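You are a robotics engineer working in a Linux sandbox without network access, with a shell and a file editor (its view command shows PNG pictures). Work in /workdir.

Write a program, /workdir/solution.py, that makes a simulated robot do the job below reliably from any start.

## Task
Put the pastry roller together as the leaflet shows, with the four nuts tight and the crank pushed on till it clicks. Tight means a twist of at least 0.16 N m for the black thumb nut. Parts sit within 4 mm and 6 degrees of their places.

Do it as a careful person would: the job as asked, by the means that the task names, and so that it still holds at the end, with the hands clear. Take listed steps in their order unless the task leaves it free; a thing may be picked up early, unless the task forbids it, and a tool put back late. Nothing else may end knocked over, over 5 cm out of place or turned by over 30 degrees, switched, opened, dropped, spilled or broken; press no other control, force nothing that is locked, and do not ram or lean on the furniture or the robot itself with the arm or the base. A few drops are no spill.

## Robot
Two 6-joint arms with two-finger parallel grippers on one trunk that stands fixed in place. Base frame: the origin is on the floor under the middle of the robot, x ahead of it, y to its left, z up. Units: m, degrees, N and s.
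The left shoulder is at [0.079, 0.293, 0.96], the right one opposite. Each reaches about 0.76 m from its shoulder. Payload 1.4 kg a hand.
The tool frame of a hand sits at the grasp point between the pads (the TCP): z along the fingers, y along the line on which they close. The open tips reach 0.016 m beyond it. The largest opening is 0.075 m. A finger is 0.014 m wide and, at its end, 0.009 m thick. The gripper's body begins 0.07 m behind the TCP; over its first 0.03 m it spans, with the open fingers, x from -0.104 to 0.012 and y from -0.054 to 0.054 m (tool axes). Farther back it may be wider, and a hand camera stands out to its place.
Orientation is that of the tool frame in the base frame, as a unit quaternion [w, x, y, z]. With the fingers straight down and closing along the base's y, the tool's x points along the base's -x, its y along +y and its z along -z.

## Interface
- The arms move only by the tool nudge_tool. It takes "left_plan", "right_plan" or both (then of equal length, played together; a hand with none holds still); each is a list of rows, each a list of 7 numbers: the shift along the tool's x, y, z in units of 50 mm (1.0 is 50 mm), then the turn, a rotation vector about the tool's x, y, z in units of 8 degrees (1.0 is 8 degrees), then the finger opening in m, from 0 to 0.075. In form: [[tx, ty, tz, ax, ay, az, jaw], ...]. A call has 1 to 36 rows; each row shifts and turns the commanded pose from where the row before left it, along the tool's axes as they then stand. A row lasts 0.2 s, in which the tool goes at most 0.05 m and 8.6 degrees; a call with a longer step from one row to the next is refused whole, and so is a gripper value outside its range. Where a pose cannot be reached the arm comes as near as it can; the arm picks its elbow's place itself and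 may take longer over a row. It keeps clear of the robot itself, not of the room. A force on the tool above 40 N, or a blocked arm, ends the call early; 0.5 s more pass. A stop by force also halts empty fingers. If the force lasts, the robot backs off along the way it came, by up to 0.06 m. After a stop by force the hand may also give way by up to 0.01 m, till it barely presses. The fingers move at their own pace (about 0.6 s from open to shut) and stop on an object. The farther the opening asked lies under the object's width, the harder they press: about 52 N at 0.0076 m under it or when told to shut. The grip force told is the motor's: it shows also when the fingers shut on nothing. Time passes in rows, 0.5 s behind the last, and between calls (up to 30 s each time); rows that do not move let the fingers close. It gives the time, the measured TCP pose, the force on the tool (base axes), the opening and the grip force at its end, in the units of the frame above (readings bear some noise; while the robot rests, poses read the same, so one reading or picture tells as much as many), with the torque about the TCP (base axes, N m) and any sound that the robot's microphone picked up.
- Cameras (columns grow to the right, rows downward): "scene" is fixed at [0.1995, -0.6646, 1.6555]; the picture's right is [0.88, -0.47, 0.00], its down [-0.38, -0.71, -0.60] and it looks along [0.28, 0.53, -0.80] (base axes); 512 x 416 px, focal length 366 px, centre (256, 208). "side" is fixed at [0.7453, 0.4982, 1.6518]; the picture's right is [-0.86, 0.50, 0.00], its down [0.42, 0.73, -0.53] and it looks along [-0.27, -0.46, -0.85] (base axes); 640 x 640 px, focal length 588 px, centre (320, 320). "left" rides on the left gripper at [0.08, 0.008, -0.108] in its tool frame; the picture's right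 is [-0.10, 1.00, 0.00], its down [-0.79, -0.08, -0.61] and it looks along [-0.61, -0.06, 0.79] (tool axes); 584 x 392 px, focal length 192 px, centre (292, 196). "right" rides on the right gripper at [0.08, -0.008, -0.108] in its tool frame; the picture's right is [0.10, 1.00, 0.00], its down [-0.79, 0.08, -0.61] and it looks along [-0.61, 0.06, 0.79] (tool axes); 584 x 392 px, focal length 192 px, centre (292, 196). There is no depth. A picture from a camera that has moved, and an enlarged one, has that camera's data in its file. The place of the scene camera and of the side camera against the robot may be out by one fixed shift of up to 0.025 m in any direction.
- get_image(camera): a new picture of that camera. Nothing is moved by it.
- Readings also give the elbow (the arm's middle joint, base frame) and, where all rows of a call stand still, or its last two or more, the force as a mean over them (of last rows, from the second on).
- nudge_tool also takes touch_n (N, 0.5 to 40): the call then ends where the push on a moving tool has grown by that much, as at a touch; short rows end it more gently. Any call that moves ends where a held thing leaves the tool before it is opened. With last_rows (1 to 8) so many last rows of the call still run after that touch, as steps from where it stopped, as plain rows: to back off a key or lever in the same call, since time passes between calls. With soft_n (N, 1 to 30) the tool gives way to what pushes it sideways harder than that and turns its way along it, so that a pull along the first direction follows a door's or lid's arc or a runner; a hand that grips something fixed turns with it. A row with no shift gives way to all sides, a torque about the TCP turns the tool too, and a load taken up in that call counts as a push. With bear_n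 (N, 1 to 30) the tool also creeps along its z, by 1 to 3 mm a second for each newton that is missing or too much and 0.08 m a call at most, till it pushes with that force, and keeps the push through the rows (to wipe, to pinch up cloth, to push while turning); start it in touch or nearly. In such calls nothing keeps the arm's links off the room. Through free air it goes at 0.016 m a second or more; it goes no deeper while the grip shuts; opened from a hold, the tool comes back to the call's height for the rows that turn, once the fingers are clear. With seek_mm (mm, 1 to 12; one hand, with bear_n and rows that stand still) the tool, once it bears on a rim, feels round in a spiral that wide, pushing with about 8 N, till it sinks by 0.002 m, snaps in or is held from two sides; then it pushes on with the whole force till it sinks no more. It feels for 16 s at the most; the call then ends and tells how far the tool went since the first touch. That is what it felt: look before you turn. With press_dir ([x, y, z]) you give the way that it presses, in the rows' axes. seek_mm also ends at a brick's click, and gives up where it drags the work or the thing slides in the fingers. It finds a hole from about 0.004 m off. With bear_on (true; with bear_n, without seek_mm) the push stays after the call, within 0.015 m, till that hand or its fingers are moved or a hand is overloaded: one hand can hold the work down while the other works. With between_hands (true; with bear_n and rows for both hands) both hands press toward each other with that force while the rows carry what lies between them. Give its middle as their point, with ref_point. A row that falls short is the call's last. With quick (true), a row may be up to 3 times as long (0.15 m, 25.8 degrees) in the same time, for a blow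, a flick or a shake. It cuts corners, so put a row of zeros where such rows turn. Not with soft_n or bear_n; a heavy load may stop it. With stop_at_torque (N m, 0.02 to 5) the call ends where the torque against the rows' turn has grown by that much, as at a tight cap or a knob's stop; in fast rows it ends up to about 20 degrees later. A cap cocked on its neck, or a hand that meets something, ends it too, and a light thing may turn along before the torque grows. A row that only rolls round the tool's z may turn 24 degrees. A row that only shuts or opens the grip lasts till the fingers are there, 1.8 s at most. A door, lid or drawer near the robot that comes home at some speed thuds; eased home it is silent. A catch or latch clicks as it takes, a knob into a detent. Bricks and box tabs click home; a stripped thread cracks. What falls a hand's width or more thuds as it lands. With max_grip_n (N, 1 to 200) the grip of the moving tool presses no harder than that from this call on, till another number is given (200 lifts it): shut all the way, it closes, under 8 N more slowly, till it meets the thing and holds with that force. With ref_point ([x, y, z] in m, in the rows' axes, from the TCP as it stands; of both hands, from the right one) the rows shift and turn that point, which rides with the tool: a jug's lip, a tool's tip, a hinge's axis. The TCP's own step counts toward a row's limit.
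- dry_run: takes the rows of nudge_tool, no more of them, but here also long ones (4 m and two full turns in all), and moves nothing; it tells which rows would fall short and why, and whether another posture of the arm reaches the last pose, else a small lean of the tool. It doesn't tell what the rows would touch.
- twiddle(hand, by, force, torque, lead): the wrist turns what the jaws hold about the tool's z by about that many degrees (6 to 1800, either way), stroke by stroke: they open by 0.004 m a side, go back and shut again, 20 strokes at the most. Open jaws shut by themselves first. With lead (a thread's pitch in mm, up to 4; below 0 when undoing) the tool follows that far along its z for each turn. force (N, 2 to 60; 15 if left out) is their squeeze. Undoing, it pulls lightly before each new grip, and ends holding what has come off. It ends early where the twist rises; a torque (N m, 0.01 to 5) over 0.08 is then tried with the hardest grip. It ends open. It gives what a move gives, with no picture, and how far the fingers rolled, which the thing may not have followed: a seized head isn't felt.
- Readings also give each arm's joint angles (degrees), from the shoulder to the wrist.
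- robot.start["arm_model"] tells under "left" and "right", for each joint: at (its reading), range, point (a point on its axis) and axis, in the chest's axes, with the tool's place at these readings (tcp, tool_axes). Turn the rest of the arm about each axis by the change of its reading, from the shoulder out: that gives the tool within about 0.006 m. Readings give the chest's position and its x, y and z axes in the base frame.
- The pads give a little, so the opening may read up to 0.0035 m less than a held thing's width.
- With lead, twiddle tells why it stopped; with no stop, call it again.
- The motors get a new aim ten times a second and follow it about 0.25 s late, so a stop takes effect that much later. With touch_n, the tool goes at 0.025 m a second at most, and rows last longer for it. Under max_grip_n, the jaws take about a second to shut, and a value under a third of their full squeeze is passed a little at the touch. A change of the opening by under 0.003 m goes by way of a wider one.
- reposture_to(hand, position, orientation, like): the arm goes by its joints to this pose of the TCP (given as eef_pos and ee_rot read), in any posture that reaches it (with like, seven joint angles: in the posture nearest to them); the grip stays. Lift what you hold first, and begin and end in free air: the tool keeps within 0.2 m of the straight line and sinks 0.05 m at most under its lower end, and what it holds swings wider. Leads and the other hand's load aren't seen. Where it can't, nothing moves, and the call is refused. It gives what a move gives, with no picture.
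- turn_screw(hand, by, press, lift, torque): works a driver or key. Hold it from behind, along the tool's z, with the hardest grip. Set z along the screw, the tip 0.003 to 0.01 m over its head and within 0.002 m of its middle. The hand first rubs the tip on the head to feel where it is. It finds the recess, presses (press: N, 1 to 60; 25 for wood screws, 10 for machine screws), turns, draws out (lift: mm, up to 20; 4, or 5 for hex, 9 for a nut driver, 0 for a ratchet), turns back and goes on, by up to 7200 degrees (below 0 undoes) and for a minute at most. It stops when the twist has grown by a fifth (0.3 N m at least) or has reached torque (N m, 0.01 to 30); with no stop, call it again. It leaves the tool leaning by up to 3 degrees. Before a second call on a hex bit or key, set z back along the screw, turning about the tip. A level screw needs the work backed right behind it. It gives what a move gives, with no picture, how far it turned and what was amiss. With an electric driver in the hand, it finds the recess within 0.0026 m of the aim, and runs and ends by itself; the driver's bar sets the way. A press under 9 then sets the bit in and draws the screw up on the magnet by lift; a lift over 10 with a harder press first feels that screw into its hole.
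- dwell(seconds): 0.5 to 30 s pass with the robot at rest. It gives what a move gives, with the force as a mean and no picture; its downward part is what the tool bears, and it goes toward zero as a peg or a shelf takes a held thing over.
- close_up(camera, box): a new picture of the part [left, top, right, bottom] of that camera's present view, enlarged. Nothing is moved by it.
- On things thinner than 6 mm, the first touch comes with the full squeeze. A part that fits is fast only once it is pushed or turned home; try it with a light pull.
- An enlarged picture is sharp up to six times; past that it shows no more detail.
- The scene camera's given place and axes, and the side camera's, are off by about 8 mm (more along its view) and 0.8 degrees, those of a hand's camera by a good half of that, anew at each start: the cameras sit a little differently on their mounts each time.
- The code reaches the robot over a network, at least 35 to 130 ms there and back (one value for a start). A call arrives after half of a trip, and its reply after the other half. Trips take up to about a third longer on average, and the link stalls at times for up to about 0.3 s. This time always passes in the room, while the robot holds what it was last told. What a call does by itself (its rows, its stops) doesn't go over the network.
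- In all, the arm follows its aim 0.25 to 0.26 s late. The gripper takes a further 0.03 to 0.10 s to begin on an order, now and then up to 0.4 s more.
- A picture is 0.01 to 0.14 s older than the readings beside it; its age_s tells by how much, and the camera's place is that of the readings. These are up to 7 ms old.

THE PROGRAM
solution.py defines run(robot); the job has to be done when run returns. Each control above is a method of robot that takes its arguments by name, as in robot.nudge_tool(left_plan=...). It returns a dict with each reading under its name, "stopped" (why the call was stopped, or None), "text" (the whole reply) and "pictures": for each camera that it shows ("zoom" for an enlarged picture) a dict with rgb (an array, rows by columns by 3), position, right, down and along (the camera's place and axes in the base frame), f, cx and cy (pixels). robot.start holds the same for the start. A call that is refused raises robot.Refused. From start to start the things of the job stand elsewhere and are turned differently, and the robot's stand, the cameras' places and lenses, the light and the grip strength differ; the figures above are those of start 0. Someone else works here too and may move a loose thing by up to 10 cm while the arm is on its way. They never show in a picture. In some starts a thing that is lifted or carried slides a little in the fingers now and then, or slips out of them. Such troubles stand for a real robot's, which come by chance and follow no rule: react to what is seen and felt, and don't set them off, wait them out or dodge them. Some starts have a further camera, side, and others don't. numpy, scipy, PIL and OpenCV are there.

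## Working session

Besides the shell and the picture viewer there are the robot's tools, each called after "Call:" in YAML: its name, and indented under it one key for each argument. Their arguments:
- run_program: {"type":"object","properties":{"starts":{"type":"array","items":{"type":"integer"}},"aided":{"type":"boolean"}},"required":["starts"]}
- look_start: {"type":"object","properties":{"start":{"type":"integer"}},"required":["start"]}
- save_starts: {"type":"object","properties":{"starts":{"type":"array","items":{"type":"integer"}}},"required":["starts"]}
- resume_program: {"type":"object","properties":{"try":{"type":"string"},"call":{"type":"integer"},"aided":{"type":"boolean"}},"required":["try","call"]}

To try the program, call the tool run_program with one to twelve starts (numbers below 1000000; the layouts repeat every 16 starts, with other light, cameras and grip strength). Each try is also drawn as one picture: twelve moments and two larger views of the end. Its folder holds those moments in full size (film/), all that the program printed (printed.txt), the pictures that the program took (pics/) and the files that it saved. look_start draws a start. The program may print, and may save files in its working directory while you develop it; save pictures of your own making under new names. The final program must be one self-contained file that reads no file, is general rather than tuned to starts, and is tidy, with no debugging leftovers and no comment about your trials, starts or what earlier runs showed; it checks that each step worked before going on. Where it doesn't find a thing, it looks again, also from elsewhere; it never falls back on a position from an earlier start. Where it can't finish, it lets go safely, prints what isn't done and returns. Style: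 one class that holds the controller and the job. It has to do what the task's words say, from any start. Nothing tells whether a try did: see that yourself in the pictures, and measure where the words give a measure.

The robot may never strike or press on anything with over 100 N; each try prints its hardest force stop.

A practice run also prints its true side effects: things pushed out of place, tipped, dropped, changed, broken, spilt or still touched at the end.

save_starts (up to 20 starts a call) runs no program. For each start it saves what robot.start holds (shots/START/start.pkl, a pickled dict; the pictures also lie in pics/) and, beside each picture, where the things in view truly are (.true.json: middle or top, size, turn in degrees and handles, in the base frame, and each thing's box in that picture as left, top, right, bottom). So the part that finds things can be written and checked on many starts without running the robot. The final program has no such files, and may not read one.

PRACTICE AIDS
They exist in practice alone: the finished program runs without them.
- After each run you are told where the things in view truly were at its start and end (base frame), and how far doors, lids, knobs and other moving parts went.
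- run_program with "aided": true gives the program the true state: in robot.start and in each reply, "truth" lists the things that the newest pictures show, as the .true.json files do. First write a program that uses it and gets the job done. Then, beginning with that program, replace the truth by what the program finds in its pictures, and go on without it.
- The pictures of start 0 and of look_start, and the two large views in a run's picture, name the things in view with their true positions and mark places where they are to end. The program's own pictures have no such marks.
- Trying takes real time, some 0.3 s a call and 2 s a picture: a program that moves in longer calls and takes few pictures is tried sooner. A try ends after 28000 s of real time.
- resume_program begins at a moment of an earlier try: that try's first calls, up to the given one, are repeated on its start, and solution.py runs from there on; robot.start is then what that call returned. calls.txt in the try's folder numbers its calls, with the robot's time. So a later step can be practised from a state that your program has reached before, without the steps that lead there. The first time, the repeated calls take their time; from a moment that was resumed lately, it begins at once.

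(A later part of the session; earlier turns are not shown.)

```bash
cd /workdir && cat src/c_vis.py
```

```text
# -------------------------------------------------------------------------------------- vision
# A picture has rgb, f, centre, the camera's pose, and the planes of the solids that block its view.

def planes_at(body, pose):
    return body.planes @ inv(pose)


def hidden(planes, eye, points):
    """Which points lie behind or deep inside one of the solids."""
    if not len(planes) or not len(points):
        return np.zeros(len(points), bool)
    rate = (planes[..., :3].reshape(-1, 3) @ (points - eye).T).reshape(len(planes), 12, -1)
    rate[np.abs(rate) < 1e-12] = 1e-12
    t = -(planes[..., :3] @ eye + planes[..., 3] + 0.4 * MM)[..., None] / rate
    enter, leave = np.where(rate < 0, t, 0).max(1), np.where(rate > 0, t, 1).min(1)
    return (enter < leave).any(0)


def project(picture, points):
    local = (points - origin(picture.pose)) @ picture.pose[:3, :3]
    return local[..., :2] / np.maximum(local[..., 2:], 0.01) * picture.f + picture.centre


def inside(picture, pixels, border=3):
    return ((pixels > border) & (pixels < np.array(picture.rgb.shape[1::-1]) - 1 - border)).all(-1)


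def outline(body, pose, picture):
    """The points and tangents of the edges that face the camera, in the body's own frame."""
    eye, edges = origin(inv(pose) @ picture.pose), body.edges
    sight, tangent, radius = eye - edges[:, :3], edges[:, 3:6], edges[:, 12:]
    across = np.cross(tangent, sight)
    sine = np.clip(np.abs(radius) / (norm(across, axis=1, keepdims=True) + 1e-9), 0, 0.99)
    across, sight = unit(across), unit(sight)
    points = (edges[:, :3] + across * radius * np.sqrt(1 - sine ** 2)
              + np.cross(across, tangent) * np.abs(radius) * sine)
    faces = (sight[:, None] * edges[:, 6:12].reshape(-1, 2, 3)).sum(2)
    facing = (faces.max(1) > 0.08) & (faces.min(1) < (0.1 if body.rounded else 2))
    seen = (facing | (radius[:, 0] != 0)) & (np.abs((sight * tangent).sum(1)) < 0.97)
    seen[seen] = ~hidden(body.planes, eye, points[seen])
    return points[seen], tangent[seen]


def in_view(picture, points, blocks=None):
    seen = inside(picture, project(picture, points))
    blocks = picture.blocks if blocks is None else np.concatenate([picture.blocks, blocks])
    seen[seen] = ~hidden(blocks, origin(picture.pose), points[seen])
    return seen


def painted(body, pose, picture):
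    """The spots of paint that face the camera."""
    sight = unit(origin(inv(pose) @ picture.pose) - body.paint[:, :3])
    paint = body.paint[(sight * body.paint[:, 3:6]).sum(1) > 0.2]
    return paint[:, :3], paint[:, 6].astype(int)


def sample(image, pixels):
    pixels = pixels.astype(np.float32)
    return cv2.remap(image, pixels[..., 0], pixels[..., 1], cv2.INTER_LINEAR,
                     borderMode=cv2.BORDER_REPLICATE)


def edges_near(picture, pixels, tangents, reach):
    """The offsets and strengths of the strongest picture edges across each model edge."""
    stride = max(1.0, reach / 12)
    steps = np.arange(-np.ceil(reach / stride) - 2, np.ceil(reach / stride) + 3) * stride
    across = pixels[:, None] + steps[:, None] * (tangents[:, ::-1] * [-1, 1])[:, None]
    colours = sum(sample(picture.smooth, across + k * tangents[:, None])
                  for k in (-1.5, 0, 1.5)) / 3
    slope = norm(colours[:, 2:] - colours[:, :-2], axis=2) / (norm(colours[:, 1:-1], axis=2) + 60)
    before, here, after = slope[:, :-2], slope[:, 1:-1], slope[:, 2:]
    peak = np.where((here > before) & (here >= after) & (here > 0.02), here, 0)
    bend = np.minimum(before - 2 * here + after, -1e-6)
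    offsets = steps[2:-2] + stride * np.clip(0.5 * (before - after) / bend, -0.5, 0.5)
    best = np.argsort(-peak, 1)[:, :4]
    peak = np.take_along_axis(peak, best, 1)
    return np.take_along_axis(offsets, best, 1), peak ** 2 / (peak ** 2 + 0.07 ** 2)


def fit(body, pose, pictures, covariance, widths, blocks=None, mean=None):
    """Moves a body till its edges lie on those of the pictures.

    The widths (mm) are the ever narrower bands in which edges are looked for.  Gives the pose, the
    share of the edges that were found, the share that was in view, and the pictures' information.
    """
    mean, stiffness = pose if mean is None else mean, inv(covariance)
    found = Record(pose=pose, score=0.0, share=0.0, information=np.zeros((6, 6)))
    for width in widths:
        bands, found.share = [], 0.0
        for picture in pictures:
            points, tangents = outline(body, pose, picture)
            seen = in_view(picture, act(pose, points), blocks)
            if seen.sum() < 8:
                continue
            found.share = max(found.share, seen.mean())
            points, tangents = points[seen], tangents[seen]
            pixels = project(picture, act(pose, points))
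            along = unit(project(picture, act(pose, points + tangents * MM)) - pixels)
            depth = np.median(act(inv(picture.pose) @ pose, points)[:, 2])
            sigma = max(0.8, width * MM * picture.f / depth)
            offsets, strength = edges_near(picture, pixels, along, 2.5 * sigma + 1)
            across = along[:, ::-1] * [-1, 1]
            bands.append((picture, points, across, (pixels * across).sum(1)[:, None] + offsets,
                          strength, sigma))
        if not bands:
            return found
        for _ in range(4):
            information, pull, support = np.zeros((6, 6)), np.zeros(6), []
            for picture, points, across, goals, strength, sigma in bands:
                to_camera = inv(picture.pose) @ pose
                local = act(to_camera, points)
                miss = goals - (project(picture, act(pose, points)) * across).sum(1)[:, None]
                votes = strength * np.exp(-0.5 * (miss / sigma) ** 2)
                total = votes.sum(1)
                weight = total / (total + 0.1) / sigma ** 2 / 3
                slope = np.c_[across, -(across * local[:, :2]).sum(1) / local[:, 2]]
                slope = picture.f / local[:, 2:] * slope @ to_camera[:3, :3]
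                slope = np.c_[slope, np.radians(np.cross(points, slope))]
                information += slope.T @ (slope * weight[:, None])
                pull += slope.T @ (weight * (votes * miss).sum(1) / (total + 1e-12))
                support.append(votes.max(1))
            pull += stiffness @ untwist(inv(pose) @ mean)
            pose = pose @ twist(np.linalg.solve(information + stiffness, pull))
        found.pose, found.score, found.information = pose, np.concatenate(support).mean(), information
    return found


def locate(body, pose, picture, covariance, blocks):
    """The best of several fits that begin as far around the pose as its covariance suggests."""
    best, deviations = None, np.linalg.cholesky(covariance).T
    for step in np.r_[np.zeros((1, 6)), deviations, -deviations]:
        if best and norm(act(twist(step), body.corners) - body.corners, axis=1).max() < 2.5 * MM:
            continue
        found = fit(body, pose @ twist(step), [picture], covariance, (3.5, 2, 1.2, 0.7, 0.45),
                    blocks, pose)
        if best is None or found.score > best.score + 0.01:
            best = found
    best.merit = best.score * (0.65 + 0.35 * colour_match(body, best.pose, picture, blocks))
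    return best


def colour_maps(picture):
    """How much each pixel looks like each of the parts' colours."""
    if picture.colours is None:
        rgb = picture.smooth / picture.white + 4
        r, g, b = np.moveaxis(rgb, -1, 0)
        bright = rgb.max(-1) / np.percentile(rgb.max(-1), 70)
        pale = rgb.min(-1) / rgb.max(-1)
        rough = cv2.blur(np.abs(bright - cv2.blur(bright, (9, 9))), (11, 11))
        picture.colours = np.stack([
            ramp(g / r, 1.08, 1.3) * ramp(g / b, 0.9, 1.05),
            ramp(g / r - b / g, 0.1, 0.25) * ramp(g / r, 0.5, 0.6) * ramp(g / r, 1.25, 1.1),
            ramp(pale, 0.65, 0.78) * ramp(bright, 0.6, 0.95),
            ramp(r / g, 1.7, 2.1),
            ramp(bright, 0.7, 0.45) * ramp(pale, 0.55, 0.7),
            ramp(pale, 0.5, 0.7),
            ramp(pale, 0.5, 0.7) * ramp(rough, 0.015, 0.045),
            ramp(b / r, 0.7, 1.0)]).astype(np.float32)
    return picture.colours


def colour_match(body, pose, picture, blocks=None):
    points, colours = painted(body, pose, picture)
    seen = in_view(picture, act(pose, points), blocks)
    if not seen.any():
        return 0.0
    u, v = project(picture, act(pose, points[seen])).round().astype(int).T
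    return float(colour_maps(picture)[colours[seen], v, u].mean())


def edge_maps(picture, reach):
    """For eight directions: how strong an edge of that direction lies near each pixel."""
    level = norm(picture.smooth, axis=2) + 60
    dx, dy = (cv2.Sobel(picture.smooth, cv2.CV_32F, *order, ksize=1) for order in ((1, 0), (0, 1)))
    xx, xy, yy = (cv2.GaussianBlur((a * b).sum(2) / level ** 2, (0, 0), 0.8)
                  for a, b in ((dx, dx), (dx, dy), (dy, dy)))
    power, direction = np.hypot(xx - yy, 2 * xy), np.arctan2(2 * xy, xx - yy)
    strength = power / (power + 0.08 ** 2)
    disc = cv2.getStructuringElement(cv2.MORPH_ELLIPSE, (2 * max(1, round(reach / 2)) + 1,) * 2)
    maps = [strength * ramp(-np.cos(direction - k * np.pi / 4), 0.3, 0.9) for k in range(8)]
    return np.stack([cv2.GaussianBlur(cv2.dilate(m.astype(np.float32), disc), (0, 0), reach / 3)
                     for m in maps])


def open_view(picture):
    """Which pixels the hand leaves free."""
    height, width = picture.rgb.shape[:2]
    v, u = grid(np.arange(2, height, 4), np.arange(2, width, 4))
    rays = np.c_[(np.c_[u, v] - picture.centre) / picture.f, np.ones(len(u))]
    free = ~hidden(picture.blocks, origin(picture.pose), act(picture.pose, rays))
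    free = free.reshape(len(range(2, height, 4)), -1).astype(np.uint8)
    return cv2.resize(cv2.erode(free, None), (width, height), interpolation=cv2.INTER_NEAREST) > 0


def sweep(body, rest, picture, area, count):
    """The best few poses of a body that rests as given, anywhere in the area (x0, x1, y0, y1)."""
    grain, colours = body.grain * MM, colour_maps(picture)
    anchor = act(rest, np.array([body.anchor[:3]]) * MM)[0]
    places = np.stack(grid(np.arange(*area[:2], grain), np.arange(*area[2:], grain), anchor[2:]), 1)
    places = places[inside(picture, project(picture, places))]
    u, v = project(picture, places).astype(int).T
    places = places[cv2.blur(colours[body.anchor[3]], (5, 5))[v, u] > 0.35]
    places = places[in_view(picture, places)]
    if not len(places):
        return []
    depth = np.median(norm(places - origin(picture.pose), axis=1))
    free = open_view(picture)
    edges = np.where(free, edge_maps(picture, max(2.0, grain * picture.f / depth)), 0.3)
    edges, colours = (np.pad(maps, ((0, 0), (1, 1), (1, 1)))
                      for maps in (edges, np.where(free, colours, 0.3)))
    size = norm(act(rest, body.corners)[:, :2] - anchor[:2], axis=1).max()
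    period = body.period if abs(rest[2, 2]) > 0.9 else 360
    yaws = np.linspace(0, period, 1 + int(np.radians(period) * size / grain / 1.5), endpoint=False)
    poses = turn(Z, yaws) @ shift(*-anchor) @ rest
    scores = np.zeros((len(places), len(yaws)))
    cells = np.unique(np.floor(places[:, :2] / 0.14), axis=0, return_inverse=True)[1].ravel()
    sketch = Record(**{**vars(body), "edges": body.edges[::len(body.edges) // 110 + 1]})

    def gather(maps, layers, points, where):
        u, v = np.moveaxis(project(picture, where[:, None] + points) + 1.5, -1, 0).astype(int)
        return maps[layers, v.clip(0, maps.shape[1] - 1), u.clip(0, maps.shape[2] - 1)].mean(1)

    for cell in range(cells.max() + 1):
        members = np.flatnonzero(cells == cell)
        middle = places[members].mean(0)
        for k, pose in enumerate(poses):
            if k % (1 + len(poses) // 30) == 0:
                points, tangents = outline(sketch, shift(*middle) @ pose, picture)
                dabs, hues = painted(body, shift(*middle) @ pose, picture)
            marks, ahead = act(pose, points), act(pose, points + tangents * MM)
            du, dv = (project(picture, middle + ahead) - project(picture, middle + marks)).T
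            bins = np.round(np.arctan2(dv, du) * 8 / np.pi).astype(int) % 8
            few = slice(None, None, len(marks) // 10 + 1)
            likely = members[gather(edges, bins[few], marks[few], places[members]) > 0.2]
            if len(likely):
                scores[likely, k] = (gather(edges, bins, marks, places[likely])
                                     * (0.3 + gather(colours, hues, act(pose, dabs), places[likely])))
    best = []
    while len(best) < count and scores.max() > 0.3:
        i, k = np.unravel_index(scores.argmax(), scores.shape)
        best.append(shift(*places[i]) @ poses[k])
        near = norm(places - places[i], axis=1) < max(0.02, 0.45 * min(size, 0.08))
        alike = np.abs((yaws - yaws[k] + period / 2) % max(period, 1) - period / 2) < 35
        scores[np.ix_(near, alike)] = 0
    return best
```

```bash
cd /workdir && cat src/d_ctl.py
```

```text
# ------------------------------------------------------------------------------- the workplace

TABLE = 0.74                                 # first guess; the base's own height corrects it
BENCH = (0.15, 0.78, -0.68, 0.70)            # where parts are looked for: x0, x1, y0, y1
CELL, MAP_CORNER, MAP_SIZE = 2 * MM, np.array([-0.2, -0.9]), (580, 900)
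MARGINS = np.array([1.5, 5, 12, 24]) * MM    # the grades of clearance
TRUNK = shape(box((-200, -420, 0), (140, 420, 880), step=None),
              *[rod((60, y, 0), (60, y, 1000), 60, step=None) for y in (300, -300)])
# The robot itself keeps these balls around its hand (x, y, z, radius) off a box around its trunk.
GUARD_BALLS = np.array([(-24, 0, -26, 69), (-42, 0, -83, 87), (-29, 0, -156, 99)]) * MM
GUARD_BOX = np.array([0.16, 0.43, 0.858])
KIT = {"cap": 2, "lower bearing": 2, "riser": 2, "pan": 1, "middle bearing": 2, "short roller": 2,
       "crank": 1, "nut": 4, "feed table": 1}    # both rollers look like the short one from afar
LIKELY, FOUND, SURE = 0.3, 0.36, 0.55        # merits of a part that is found in pictures
HOVER = 0.045 * EZ                           # from where a lying part is approached
DETOUR = 16                                  # the cost above which a regrasp is considered
NO_BLOCKS = np.zeros((0, 12, 4))


class Setback(Exception):
    """A step did not work out; the thing, if one is named, has to be looked for anew."""

    def __init__(self, message, thing=None):
        super().__init__(message)
        self.thing = thing


def thing_at(kind, pose):
    """A thing in the workplace; once it is built in, its seat is its pose in the base's frame."""
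    return Record(kind=kind, body=SHAPES[kind], pose=pose, seat=None, misses=0)


class Assembler:
    """The controller of both arms and the job that they do."""

    def __init__(self, robot):
        self.robot = robot
        count = len(ARM_ERRORS)
        self.state = np.r_[np.zeros(2 * count), 0.42, 0, TABLE, 0]
        self.doubt = np.diag(np.r_[ARM_ERRORS, ARM_ERRORS, 0.3, 0.3, 0.03, 90] ** 2)
        self.arms = [Record(name=name, slots=slice(k * count, (k + 1) * count), way=np.zeros(6),
                            jaw=0.075, load=None, grip=None, mount=None, white=np.ones(3))
                     for k, name in enumerate(SIDE)]
        self.base = thing_at("base", None)
        self.things = []
        self.far, self.level = 0.62, None
        self.read(robot.start)
        for arm in self.arms:
            arm.aim = arm.q

    # -------------------------------------------------------------------------------- the arms

    def read(self, reply):
        self.reply = reply
        for arm in self.arms:
            a, mirror = reply[arm.name + "_joint angles"], -SIDE[arm.name]
            arm.q = np.array([mirror * a[0], a[1], a[3], a[4], mirror * (a[5] - 90), mirror * a[6]])
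            arm.gap = reply[arm.name + "_finger_gap"]

    def pose(self, arm, q=None):
        return true_pose(arm.name, arm.q if q is None else q, self.state[arm.slots])

    def joints(self, arm, pose):
        return true_joints(arm.name, pose, self.state[arm.slots])

    def send(self, arm, aims, jaws=None, **options):
        """Plays one row for each of the aims; tells whether all of them ran."""
        jaws = np.broadcast_to(arm.jaw if jaws is None else jaws, len(aims))
        for first in range(0, len(aims), 36):
            part = aims[first:first + 36]
            poses = forward(arm.name, np.r_[[arm.aim], part])[0]
            rows = untwist(inv(poses[:-1]) @ poses[1:]) / np.repeat([0.05, 8], 3)
            rows = np.c_[rows, jaws[first:first + 36]]
            self.read(self.robot.nudge_tool(**{arm.name + "_plan": rows.tolist()}, **options))
            arm.aim, arm.jaw = part[-1], rows[-1, 6]
            if self.reply["stopped"] or "out of reach" in self.reply["text"]:
                arm.aim, arm.way = arm.q, np.zeros(6)
                return False
        return True

    def follow(self, arm, path, pace=0.035, free=True, rest=0, **options):
        """Moves along a path of joint angles at a pace (m a row), leading the joints' friction."""
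        path = np.array(path)
        tools = forward(arm.name, path)[0]
        length, angle = apart(tools[:-1], tools[1:])
        pace = np.broadcast_to(pace, len(path))[1:]
        clock = np.r_[0, np.cumsum(np.maximum(length / pace, angle / np.minimum(6.3, 400 * pace)))]
        ticks = np.linspace(0, clock[-1], int(np.ceil(clock[-1] + 1e-6)) + 1)[1:]
        if len(ticks) > 3:
            ticks = np.r_[ticks[:-1], clock[-1] - 0.3, clock[-1]]
        rows = np.stack([np.interp(ticks, clock, joint) for joint in path.T], 1)
        offset = arm.aim - path[0] - JOINT_FRICTION * arm.way
        aims, turning = [], path[0]
        for q in rows:
            moves = (q - turning) * arm.way > 0
            moves |= np.abs(q - turning) > 0.07
            arm.way = np.where(moves, np.sign(q - turning), arm.way)
            turning = np.where(moves, q, turning)
            aims.append(turning + offset + JOINT_FRICTION * arm.way)
        done = self.send(arm, np.array(aims + aims[-1:] * rest), **options)
        if done and free:
            arm.aim = arm.q + JOINT_FRICTION * arm.way
        return done

    def straight(self, arm, start, goal):
        distance, angle = apart(start, goal)
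        count = 2 + int(max(distance / 0.005, angle / 2))
        return self.joints(arm, between(start, goal, np.linspace(0, 1, count)))

    def glide(self, arm, goal, pace=0.015, start=None, **options):
        """Moves the tool along a straight line."""
        path = self.straight(arm, self.pose(arm) if start is None else start, goal)
        return self.follow(arm, np.clip(path, JOINT_LOW - 2, JOINT_HIGH + 2), pace, **options)

    def settle(self, arm, goal, within, way=np.zeros(3), tries=4):
        """Corrects the tool's pose in free air till the readings agree with the goal."""
        for _ in range(tries):
            if miss(self.pose(arm), goal, way) < within or not self.glide(arm, goal):
                break

    def set_jaws(self, arm, opening, **options):
        rows = 2 + int(abs(opening - arm.gap) / 0.03)
        return self.send(arm, np.tile(arm.aim, (rows, 1)), opening, **options)

    # ----------------------------------------------------------------------------- clear paths

    def standing(self, without=None):
        return [t for t in self.things
                if t is not without and not any(t is arm.load for arm in self.arms)]

    def relief(self, floor=0.025, without=None):
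        """Height maps of the workplace, one for each grade of clearance."""
        standing = self.standing(without)
        bodies = [(t.body, t.pose) for t in standing] + [(TRUNK, np.eye(4))]
        solids = [act(pose, corners) for body, pose in bodies for corners in body.solids]
        heights = np.zeros(MAP_SIZE, np.float32)
        for corners in sorted(solids, key=lambda c: c[:, 2].max()):
            cells = np.round((corners[:, 1::-1] - MAP_CORNER[::-1]) / CELL * 16).astype(np.int32)
            cv2.fillConvexPoly(heights, cv2.convexHull(cells), float(corners[:, 2].max()), shift=4)
        # Beyond the farthest part stand other things, the tall leaflet among them.
        self.far = max([self.far] + [act(t.pose, t.body.corners)[:, 0].max() for t in standing])
        beyond = MAP_CORNER[0] + CELL * np.arange(MAP_SIZE[0])[:, None] - self.far - 0.025
        heights = np.maximum(heights, self.table() + np.maximum(
            0.16 if self.level is None else floor, np.where(beyond > 0, 2.5 * beyond, -1)))
        discs = [cv2.getStructuringElement(cv2.MORPH_ELLIPSE, (2 * int(m / CELL) + 1,) * 2)
                 for m in MARGINS]
        return np.stack([cv2.dilate(heights.astype(np.float32), disc) + margin
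                         for disc, margin in zip(discs, MARGINS)], -1)

    def table(self):
        return self.state[-2]

    @staticmethod
    def sunk(relief, points):
        """How deep a cloud of points lies in each of the height maps."""
        cells = ((points[..., :2] - MAP_CORNER) / CELL + 0.5).astype(int)
        i, j = cells[..., 0].clip(0, MAP_SIZE[0] - 1), cells[..., 1].clip(0, MAP_SIZE[1] - 1)
        return (relief[i, j] - points[..., 2:]).max(-2)

    def shortfall(self, arm, relief, q, gap, load=None):
        """How much higher hand, forearm and load (points in the tool's frame) have to be for
        each grade of clearance."""
        read, elbow, wrist = forward(arm.name, q)
        forearm = wrist[..., None, :] + np.linspace(0, 0.8, 18)[:, None] * (elbow - wrist)[..., None, :]
        hand = act(self.pose(arm, q), hand_skin(gap) if load is None else np.r_[hand_skin(gap), load])
        rims = self.table() + 0.014 - hand[..., :len(PALM_SKIN), 2].min(-1, keepdims=True)
        outside = norm((np.abs(act(read, GUARD_BALLS[:, :3])) - GUARD_BOX).clip(0), axis=-1)
        barred = (outside < GUARD_BALLS[:, 3]).any(-1, keepdims=True)
        return np.maximum(np.maximum(self.sunk(relief, hand), np.where(barred, 0.1, rims)),
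                          self.sunk(relief, forearm - 0.035 * EZ)[..., [2, 2, 3, 3]])

    def clearance(self, *arguments):
        """How many of the margins are kept; 0 is a collision."""
        return (self.shortfall(*arguments) < 0).sum(-1)

    def load_skin(self, arm):
        return None if arm.load is None else act(arm.grip, arm.load.body.skin)

    def route(self, arm, goal, relief):
        """The lowest clear path to the goal's joint angles, and the clearance along it."""
        gap, load = max(arm.gap, arm.jaw), self.load_skin(arm)
        ends, best = to_polar(np.array([arm.q, goal])), (-np.inf, None, None)
        reach = UPPER_ARM + FOREARM - 0.004
        for rise, pull in zip(*grid((-1, 0, 0.03, 0.06, 0.1, 0.15, 0.21), (0, 0.06))):
            vias = ends - [0, pull, 0, 0, 0, 0]
            vias[:, 2] = np.maximum(vias[:, 2], min(0.38, ends[:, 2].max() + rise))
            vias[:, 1] = np.clip(vias[:, 1], 0.14, np.sqrt(reach ** 2 - vias[:, 2] ** 2))
            corners = [ends[0], *(vias if rise >= 0 or pull else []), ends[1]]
            path = [ends[:1]]
            for a, b in zip(corners, corners[1:]):
                count = 1 + int(norm((b - a) * [0.008, 1, 1, 0.004, 0.004, 0.002]) / 0.011)
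                path.append(np.linspace(a, b, count + 1)[1:])
            limits = np.minimum(JOINT_LOW, arm.q), np.maximum(JOINT_HIGH, arm.q)
            path = np.clip(from_polar(np.concatenate(path)), *limits)
            grades = self.clearance(arm, relief, path, gap, load)
            places = origin(self.pose(arm, path))
            wanted = np.minimum(*(grades[k] + norm(places - places[k], axis=1) // 0.035
                                  for k in (0, -1))).clip(0, len(MARGINS))
            merit = -np.sum(np.maximum(0, wanted - grades) * np.where(grades, 1, 100))
            if merit > best[0]:
                best = merit, path, grades
            if merit == 0:
                break
        return best[1:] if best[0] > -100 else (None, None)

    def travel(self, arm, goal, relief=None):
        """Takes the arm to the goal's joint angles, the other one being out of the way."""
        for other in self.arms:
            if other is not arm and np.abs(other.q - self.rest_joints(other)).max() > 12:
                self.drive(other, self.rest_joints(other), self.relief())
        return self.drive(arm, goal, self.relief() if relief is None else relief)

    def drive(self, arm, goal, relief):
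        path, grades = self.route(arm, goal, relief)
        if path is None:
            return False
        return self.follow(arm, path, np.array([0.01, 0.01, 0.015, 0.025, 0.038])[grades], rest=1)

    @staticmethod
    def rest_joints(arm):
        return np.array([50 * SIDE[arm.name], -10, 112, 74, 0, 0])

    # -------------------------------------------------------------------------------- pictures

    def photo(self, arm, box=None):
        """A picture of the arm's camera, enlarged to the box if one is given."""
        reply = (self.robot.get_image(camera=arm.name) if box is None else
                 self.robot.close_up(camera=arm.name, box=[float(b) for b in box]))
        data = next(iter(reply["pictures"].values()))
        rgb = np.asarray(data["rgb"])
        picture = Record(arm=arm, q=arm.q, gap=arm.gap, rgb=rgb, f=data["f"], white=arm.white,
                         centre=np.array([data["cx"], data["cy"]]) - 0.5, colours=None,
                         smooth=cv2.GaussianBlur(rgb.astype(np.float32), (0, 0), 0.7))
        if arm.mount is None:
            camera = shift(*data["position"])
            camera[:3, :3] = np.c_[data["right"], data["down"], data["along"]]
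            arm.mount = twist(untwist(inv(forward(arm.name, arm.q)[0]) @ camera))
            arm.f, arm.size = picture.f, rgb.shape[1::-1]
        return self.register(picture)

    def register(self, picture):
        """Places a picture by the present calibration."""
        picture.tool = self.pose(picture.arm, picture.q)
        picture.pose = picture.tool @ picture.arm.mount
        picture.blocks = np.concatenate([planes_at(PALM, picture.tool)[:2]] + [
            planes_at(FINGER, picture.tool @ finger) for finger in finger_poses(picture.gap)])
        return picture

    def photo_of(self, arm, points, border=0.02):
        """A picture enlarged to just show the points with a border around them."""
        size = np.array(arm.size)
        camera = Record(pose=self.pose(arm) @ arm.mount, f=arm.f, centre=size / 2)
        padded = points[:, None] + border * np.r_[AXES, -AXES]
        pixels = project(camera, padded.reshape(-1, 3)).clip(0, size)
        half = size / 2 * np.clip((np.ptp(pixels, axis=0) / size).max(), 1 / 6, 1)
        middle = np.clip((pixels.min(0) + pixels.max(0)) / 2, half, size - half)
        return self.photo(arm, np.r_[middle - half, middle + half] if half[0] < 0.48 * size[0] else None)

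    def viewpoints(self, arm, target, distance, relief):
        """Yields joint angles from which the camera looks down on the target, best first."""
        yaw, pitch, roll, farther = grid(np.arange(-120, 121, 15), np.arange(-40, 51, 7.5),
                                         (-30, -20, -10, 0, 10, 20, 30), (1, 1.2))
        sight = np.array([-0.19, 0, 0.98])
        tools = (shift(*target) @ hanging(yaw, pitch, roll)
                 @ shift(*(-origin(arm.mount) - np.outer(farther * distance, sight)).T))
        q = self.joints(arm, tools)
        slant = np.degrees(np.arccos(-tools[:, 2, :3] @ sight))
        cost = (0.7 * np.abs(slant - 15) + 0.2 * np.abs(yaw) + 0.2 * np.abs(roll) + 40 * farther
                + 0.05 * np.abs(q - arm.q).max(1))
        usable = np.flatnonzero(slack(q) > 3)
        for k in usable[np.argsort(cost[usable])][:400]:
            if self.clearance(arm, relief, q[k], max(arm.gap, arm.jaw), self.load_skin(arm)) > 3:
                yield q[k], cost[k]

    def look_at(self, arm, target, distance, unlike=()):
        """Brings the camera over the target, in a posture unlike the given ones."""
        relief = self.relief()
        views = self.viewpoints(arm, target, distance, relief)
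        if len(unlike):
            views = sorted(views, key=lambda view: view[1] - min(
                min(50, norm((view[0] - q) * [1, 1, 1, 1, 1, 0.5])) for q in unlike))
        return any(self.travel(arm, q, relief) for (q, _), _ in zip(views, range(4)))

    # ----------------------------------------------------------------------------- calibration

    def calibrate_mount(self, arm):
        """Finds the camera's place on the hand from the fingers, and its colour cast."""
        picture = self.photo(arm, (146, 150, 438, 346))
        picture.blocks, fingers = NO_BLOCKS, fingers_shape(arm.gap)
        doubt = spread(np.array([4, 4, 8]), 0.3, inv(arm.mount))
        starts = arm.mount[:3, :3] @ np.array(grid((-6, 0, 6), (-6, 0, 6), (-6, 6))) * MM
        best = max((fit(fingers, start, [picture], doubt, (3, 1.5, 0.7, 0.3), mean=picture.tool)
                    for start in picture.tool @ shift(*starts)), key=lambda found: found.score)
        if best.score > 0.5:
            arm.mount = inv(best.pose) @ picture.pose
        backs = np.stack(grid([7 * MM], (arm.gap / 2 + 6 * MM) * np.array([1, -1]),
                              np.linspace(-35, -15, 20) * MM), 1)
        grey = np.median(sample(picture.smooth, project(picture, act(best.pose, backs))[None])[0], 0)
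        arm.white = (grey / grey.mean()).astype(np.float32)
        return best.score > 0.5

    def base_pose(self, state):
        return shift(*np.moveaxis(state[..., -4:-1], -1, 0)) @ turn(Z, state[..., -1])

    def sight_base(self, pictures, widths=(3, 1.5, 0.7, 0.4), starts=()):
        """Fits the base in pictures from one posture and updates the calibration with that.

        Gives the base's pose as the hand has to take it in this posture, or None.
        """
        arm, q = pictures[0].arm, pictures[0].q
        tool, base = self.register(pictures[0]).tool, self.base_pose(self.state)
        for picture in pictures[1:]:
            self.register(picture)
        nudges = np.r_[ARM_ERRORS, ARM_ERRORS, MM, MM, MM, 1] * 0.01
        states = self.state + np.diag(nudges)
        seen = inv(base) @ tool @ inv(true_pose(arm.name, q, states[:, arm.slots]))
        slopes = untwist(seen @ self.base_pose(states)).T / nudges
        wobble = slopes[:, arm.slots][:, -6:]
        self.doubt[-4:, -4:] += np.diag([0.2 * MM, 0.2 * MM, 0, 0.05]) ** 2
        doubt = slopes @ self.doubt @ slopes.T + wobble @ spread(0.8, 0.15) @ wobble.T
        built = [t for t in self.things if t.seat is not None and t.kind in BLOCKS]
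        body = combined([(self.base.body, np.eye(4))] + [(t.body, t.seat) for t in built])
        found = max((fit(body, start, pictures, doubt, widths, self.blocks(self.base, *built), base)
                     for start in (starts if len(starts) else [base])), key=lambda f: f.score)
        if found.score < 0.4 or found.share < 0.08:
            return None
        gain = self.doubt @ slopes.T @ inv(doubt)
        left = inv(inv(doubt) + found.information) + spread(0.2, 0.03)
        self.state = self.state + gain @ untwist(inv(base) @ found.pose)
        self.doubt = self.doubt - gain @ (doubt - left) @ gain.T
        self.base.pose = self.base_pose(self.state)
        for thing in self.things:
            if thing.seat is not None:
                thing.pose = self.base.pose @ thing.seat
        return self.pose(arm, q) @ inv(tool) @ found.pose

    def find_base(self, arm):
        """Searches for the base from several places; gives the picture that shows it."""
        body, rest = self.base.body, shift(z=self.table())
        known = [] if self.base.pose is None else [origin(self.base.pose)[:2]]
        for x, y in known + [(0.42, y * SIDE[arm.name]) for y in (0.12, -0.1, 0.35)]:
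            self.look_at(arm, (x, y, self.table()), 0.42)
            for glimpse in sweep(body, rest, self.photo(arm), BENCH, 1):
                if norm(origin(glimpse)[:2] - (x, y)) > 0.04:
                    self.look_at(arm, origin(glimpse), 0.42)
                picture = self.photo_of(arm, act(glimpse, body.corners), 0.05)
                starts = sweep(body, rest, picture, around(glimpse, 0.1), 1)
                if starts and not known:
                    self.state[-4:-2], self.state[-1] = origin(starts[0])[:2], heading(starts[0])
                if starts and self.sight_base([picture], (10, 7, 4, 2, 1), starts) is not None:
                    return picture
        raise LookupError("the base was not found")

    def calibrate(self):
        """Has each arm look at the base in several postures."""
        prior, pictures = self.doubt.copy(), []
        for arm in self.arms[::-1]:
            self.set_jaws(arm, 0.075)
            self.photo(arm)
            self.look_at(arm, (0.42, 0.12 * SIDE[arm.name], self.table()), 0.42)
            self.calibrate_mount(arm)
            own = [self.find_base(arm)]
            for _ in range(4):
                middle = origin(self.base.pose) + 0.04 * EZ
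                self.look_at(arm, middle, 0.34, [picture.q for picture in own])
                own.append(self.photo_of(arm, act(self.base.pose, self.base.body.corners)))
                self.sight_base(own[-1:], (10, 6, 3, 1.5, 0.7))
            pictures += own
        self.doubt = prior
        for picture in pictures:
            self.sight_base([picture])
        self.things.append(self.base)

    # ----------------------------------------------------------------------- finding the parts

    def blocks(self, thing, *excepted):
        """The solids of the other things that may hide this one."""
        others = [(arm.load, self.pose(arm) @ arm.grip) for arm in self.arms if arm.load is not None]
        others += [(t, t.pose) for t in self.standing() if t.kind not in ("tray", "cradle")]
        return np.concatenate([NO_BLOCKS] + [
            planes_at(t.body, pose) for t, pose in others if norm(origin(pose - thing.pose)) < 0.25
            and not any(t is other for other in (thing, *excepted))])

    def judge(self, thing, pictures):
        """Rates a supposed part by all the pictures, and takes its pose from the clearest one."""
        total, weights, clearest, start = 0.0, 0.0, 0.0, thing.pose
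        for picture in pictures:
            if in_view(picture, act(start, thing.body.corners)).mean() < 0.45:
                continue
            blocks = self.blocks(thing)
            found = fit(thing.body, start, [picture], spread(np.array([6, 6, 2]), np.array(
                [1, 1, 3]), start), (4, 2.5, 1.5, 0.8), blocks)
            merit = found.score * (0.5 + 0.5 * colour_match(thing.body, found.pose, picture, blocks))
            total, weights = total + merit * found.share ** 2, weights + found.share ** 2
            clearness = merit * found.share * picture.f / norm(origin(picture.pose - start)) ** 0.5
            if clearness > clearest:
                thing.pose, clearest = found.pose, clearness
        thing.merit = total / (weights + 0.25)
        return thing

    @staticmethod
    def overlaps(thing, others):
        body = thing.body
        core = act(thing.pose, 0.75 * body.skin + 0.25 * body.skin.mean(0))
        width = np.ptp(body.corners, axis=0)[:2].min()
        return any(norm(origin(other.pose - thing.pose)) < 0.8 * width if other.kind == thing.kind else
                   (planes_at(other.body, other.pose) @ np.c_[core, np.ones(len(core))].T
                    < 2 * MM).all(1).any(0).mean() > 0.15 for other in others)

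    def search(self, kind, count, pictures, area=BENCH, ways=1):
        """The likeliest parts of a kind that the pictures show besides the known things."""
        body, tried, chosen = SHAPES[kind], [], []
        for rest, _ in rests(kind)[:ways]:
            for picture in pictures:
                for start in sweep(body, shift(z=self.table() + 2 * MM) @ rest, picture, area, count + 1):
                    found = fit(body, start, [picture], spread(
                        np.array([8, 8, 3]), np.array([1, 1, 8]), start), (4, 2.5, 1.5, 0.8))
                    thing = thing_at(kind, found.pose)
                    if found.score < 0.42 or self.overlaps(thing, self.things + [
                            t for t in chosen if t.merit > SURE]):
                        continue
                    tried.append(self.judge(thing, pictures))
                    chosen = []
                    for thing in sorted(tried, key=lambda t: -t.merit):
                        if thing.merit > LIKELY and not self.overlaps(thing, chosen):
                            chosen.append(thing)
                if sum(thing.merit > SURE for thing in chosen) >= count:
                    return chosen[:count]
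        return chosen[:count]

    def find_trays(self, pictures):
        """Finds the trays as grey rectangles on the table."""
        step, yaws, scores = 5 * MM, np.arange(-90, 90, 3), []
        xs, ys = (np.arange(0, size * CELL, step) + corner for size, corner in zip(MAP_SIZE, MAP_CORNER))
        points = np.stack(grid(xs, ys, [self.table() + TRAY_RIM * MM]), 1)
        grey = sum(in_view(picture, points).reshape(len(xs), -1) * (sample(
            colour_maps(picture)[TIN], project(picture, points).reshape(len(xs), -1, 2)) - 0.5)
            for picture in pictures).clip(-0.5, 0.5)
        around_middle = np.stack(grid(*[np.arange(-50, 51) * step] * 2, [0]), 1)
        for yaw in yaws:
            beyond = (np.abs(act(turn(Z, -yaw), around_middle)) - TRAY * MM)[:, :2].max(1)
            rim = np.where(np.abs(beyond) < 0.025, -np.sign(beyond), 0).reshape(101, 101)
            scores.append(cv2.filter2D(grey, -1, rim / np.abs(rim).sum()))
        scores = np.array(scores) * ((xs > BENCH[0]) & (xs < BENCH[1]))[:, None]
        for _ in range(2):
            k, i, j = np.unravel_index(scores.argmax(), scores.shape)
            if scores[k, i, j] > 0.25:
                tray = thing_at("tray", shift(xs[i], ys[j], self.table()) @ turn(Z, yaws[k]))
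                tray.pose = fit(tray.body, tray.pose, pictures, spread(np.array([5, 5, 0.01]), np.array(
                    [0.01, 0.01, 2])), (5, 3.5, 2.5), self.blocks(tray)).pose
                self.things.append(tray)
            scores[:, np.hypot(xs[:, None] - xs[i], ys - ys[j]) < 0.3] = 0

    def loose(self, *kinds):
        return [t for t in self.things if t.kind in kinds and t.seat is None]

    def nearer_arm(self, point):
        return self.arms[int(point[1] < 0)]

    def name_roller(self, roller):
        """Tells from a close look at its shaft which of the two rollers this is."""
        end = act(roller.pose, np.array([[56, 0, 0], [100, 0, 0]]) * MM)
        arm = self.nearer_arm(end[0])
        self.look_at(arm, act(roller.pose, [40 * MM * EX])[0], 0.26)
        picture = self.photo_of(arm, act(roller.pose, roller.body.corners), 0.03)
        self.sight(roller, picture)
        stub = shape(rod((85, 0, 0), (100, 0, 0), 6, ends=(False, True), step=1))
        roller.stub = fit(stub, roller.pose, [picture], spread(0.7, 0.3), (1.2, 0.7)).score

    def overview(self, offset=0.0):
        """Pictures that cover the whole bench."""
        pictures = []
        for x, y in ((0.29, 0.2), (0.29, 0.47), (0.46, 0.47), (0.63, 0.47), (0.63, 0.2), (0.46, 0.2),
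                     (0.29, -0.07), (0.29, -0.33), (0.46, -0.33), (0.63, -0.33), (0.63, -0.07), (0.46, -0.07)):
            arm = self.nearer_arm((x, y))
            if self.look_at(arm, (x, y + origin(self.base.pose)[1] + offset, self.table()), 0.4):
                pictures.append(self.photo(arm, (146, 0, 438, 196)))
        return pictures

    def survey(self):
        """Finds the parts and the trays, and marks the level ground between them."""
        pictures = self.overview()
        for kind, count in KIT.items():
            self.things += self.search(kind, count, pictures)
        self.find_trays(pictures)
        for thing in self.loose(*KIT):
            thing.pose = shift(z=-self.footing(thing)) @ thing.pose
        self.far, level = 0.0, np.zeros(MAP_SIZE, np.uint8)
        bounds = self.loose("base", "tray") if len(self.loose("tray")) == 2 else self.things
        corners = np.concatenate([act(t.pose, t.body.corners) for t in bounds])[:, 1::-1]
        cells = np.round((corners - MAP_CORNER[::-1]) / CELL).astype(np.int32)
        self.level = cv2.fillConvexPoly(level, cv2.convexHull(cells), 1) > 0
        rollers = self.loose("short roller")
        for roller in rollers:
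            self.name_roller(roller)
            self.things.append(thing_at("cradle", roller.pose))
        longer = max(rollers, key=lambda roller: roller.stub)
        longer.kind, longer.body = "long roller", SHAPES["long roller"]
```

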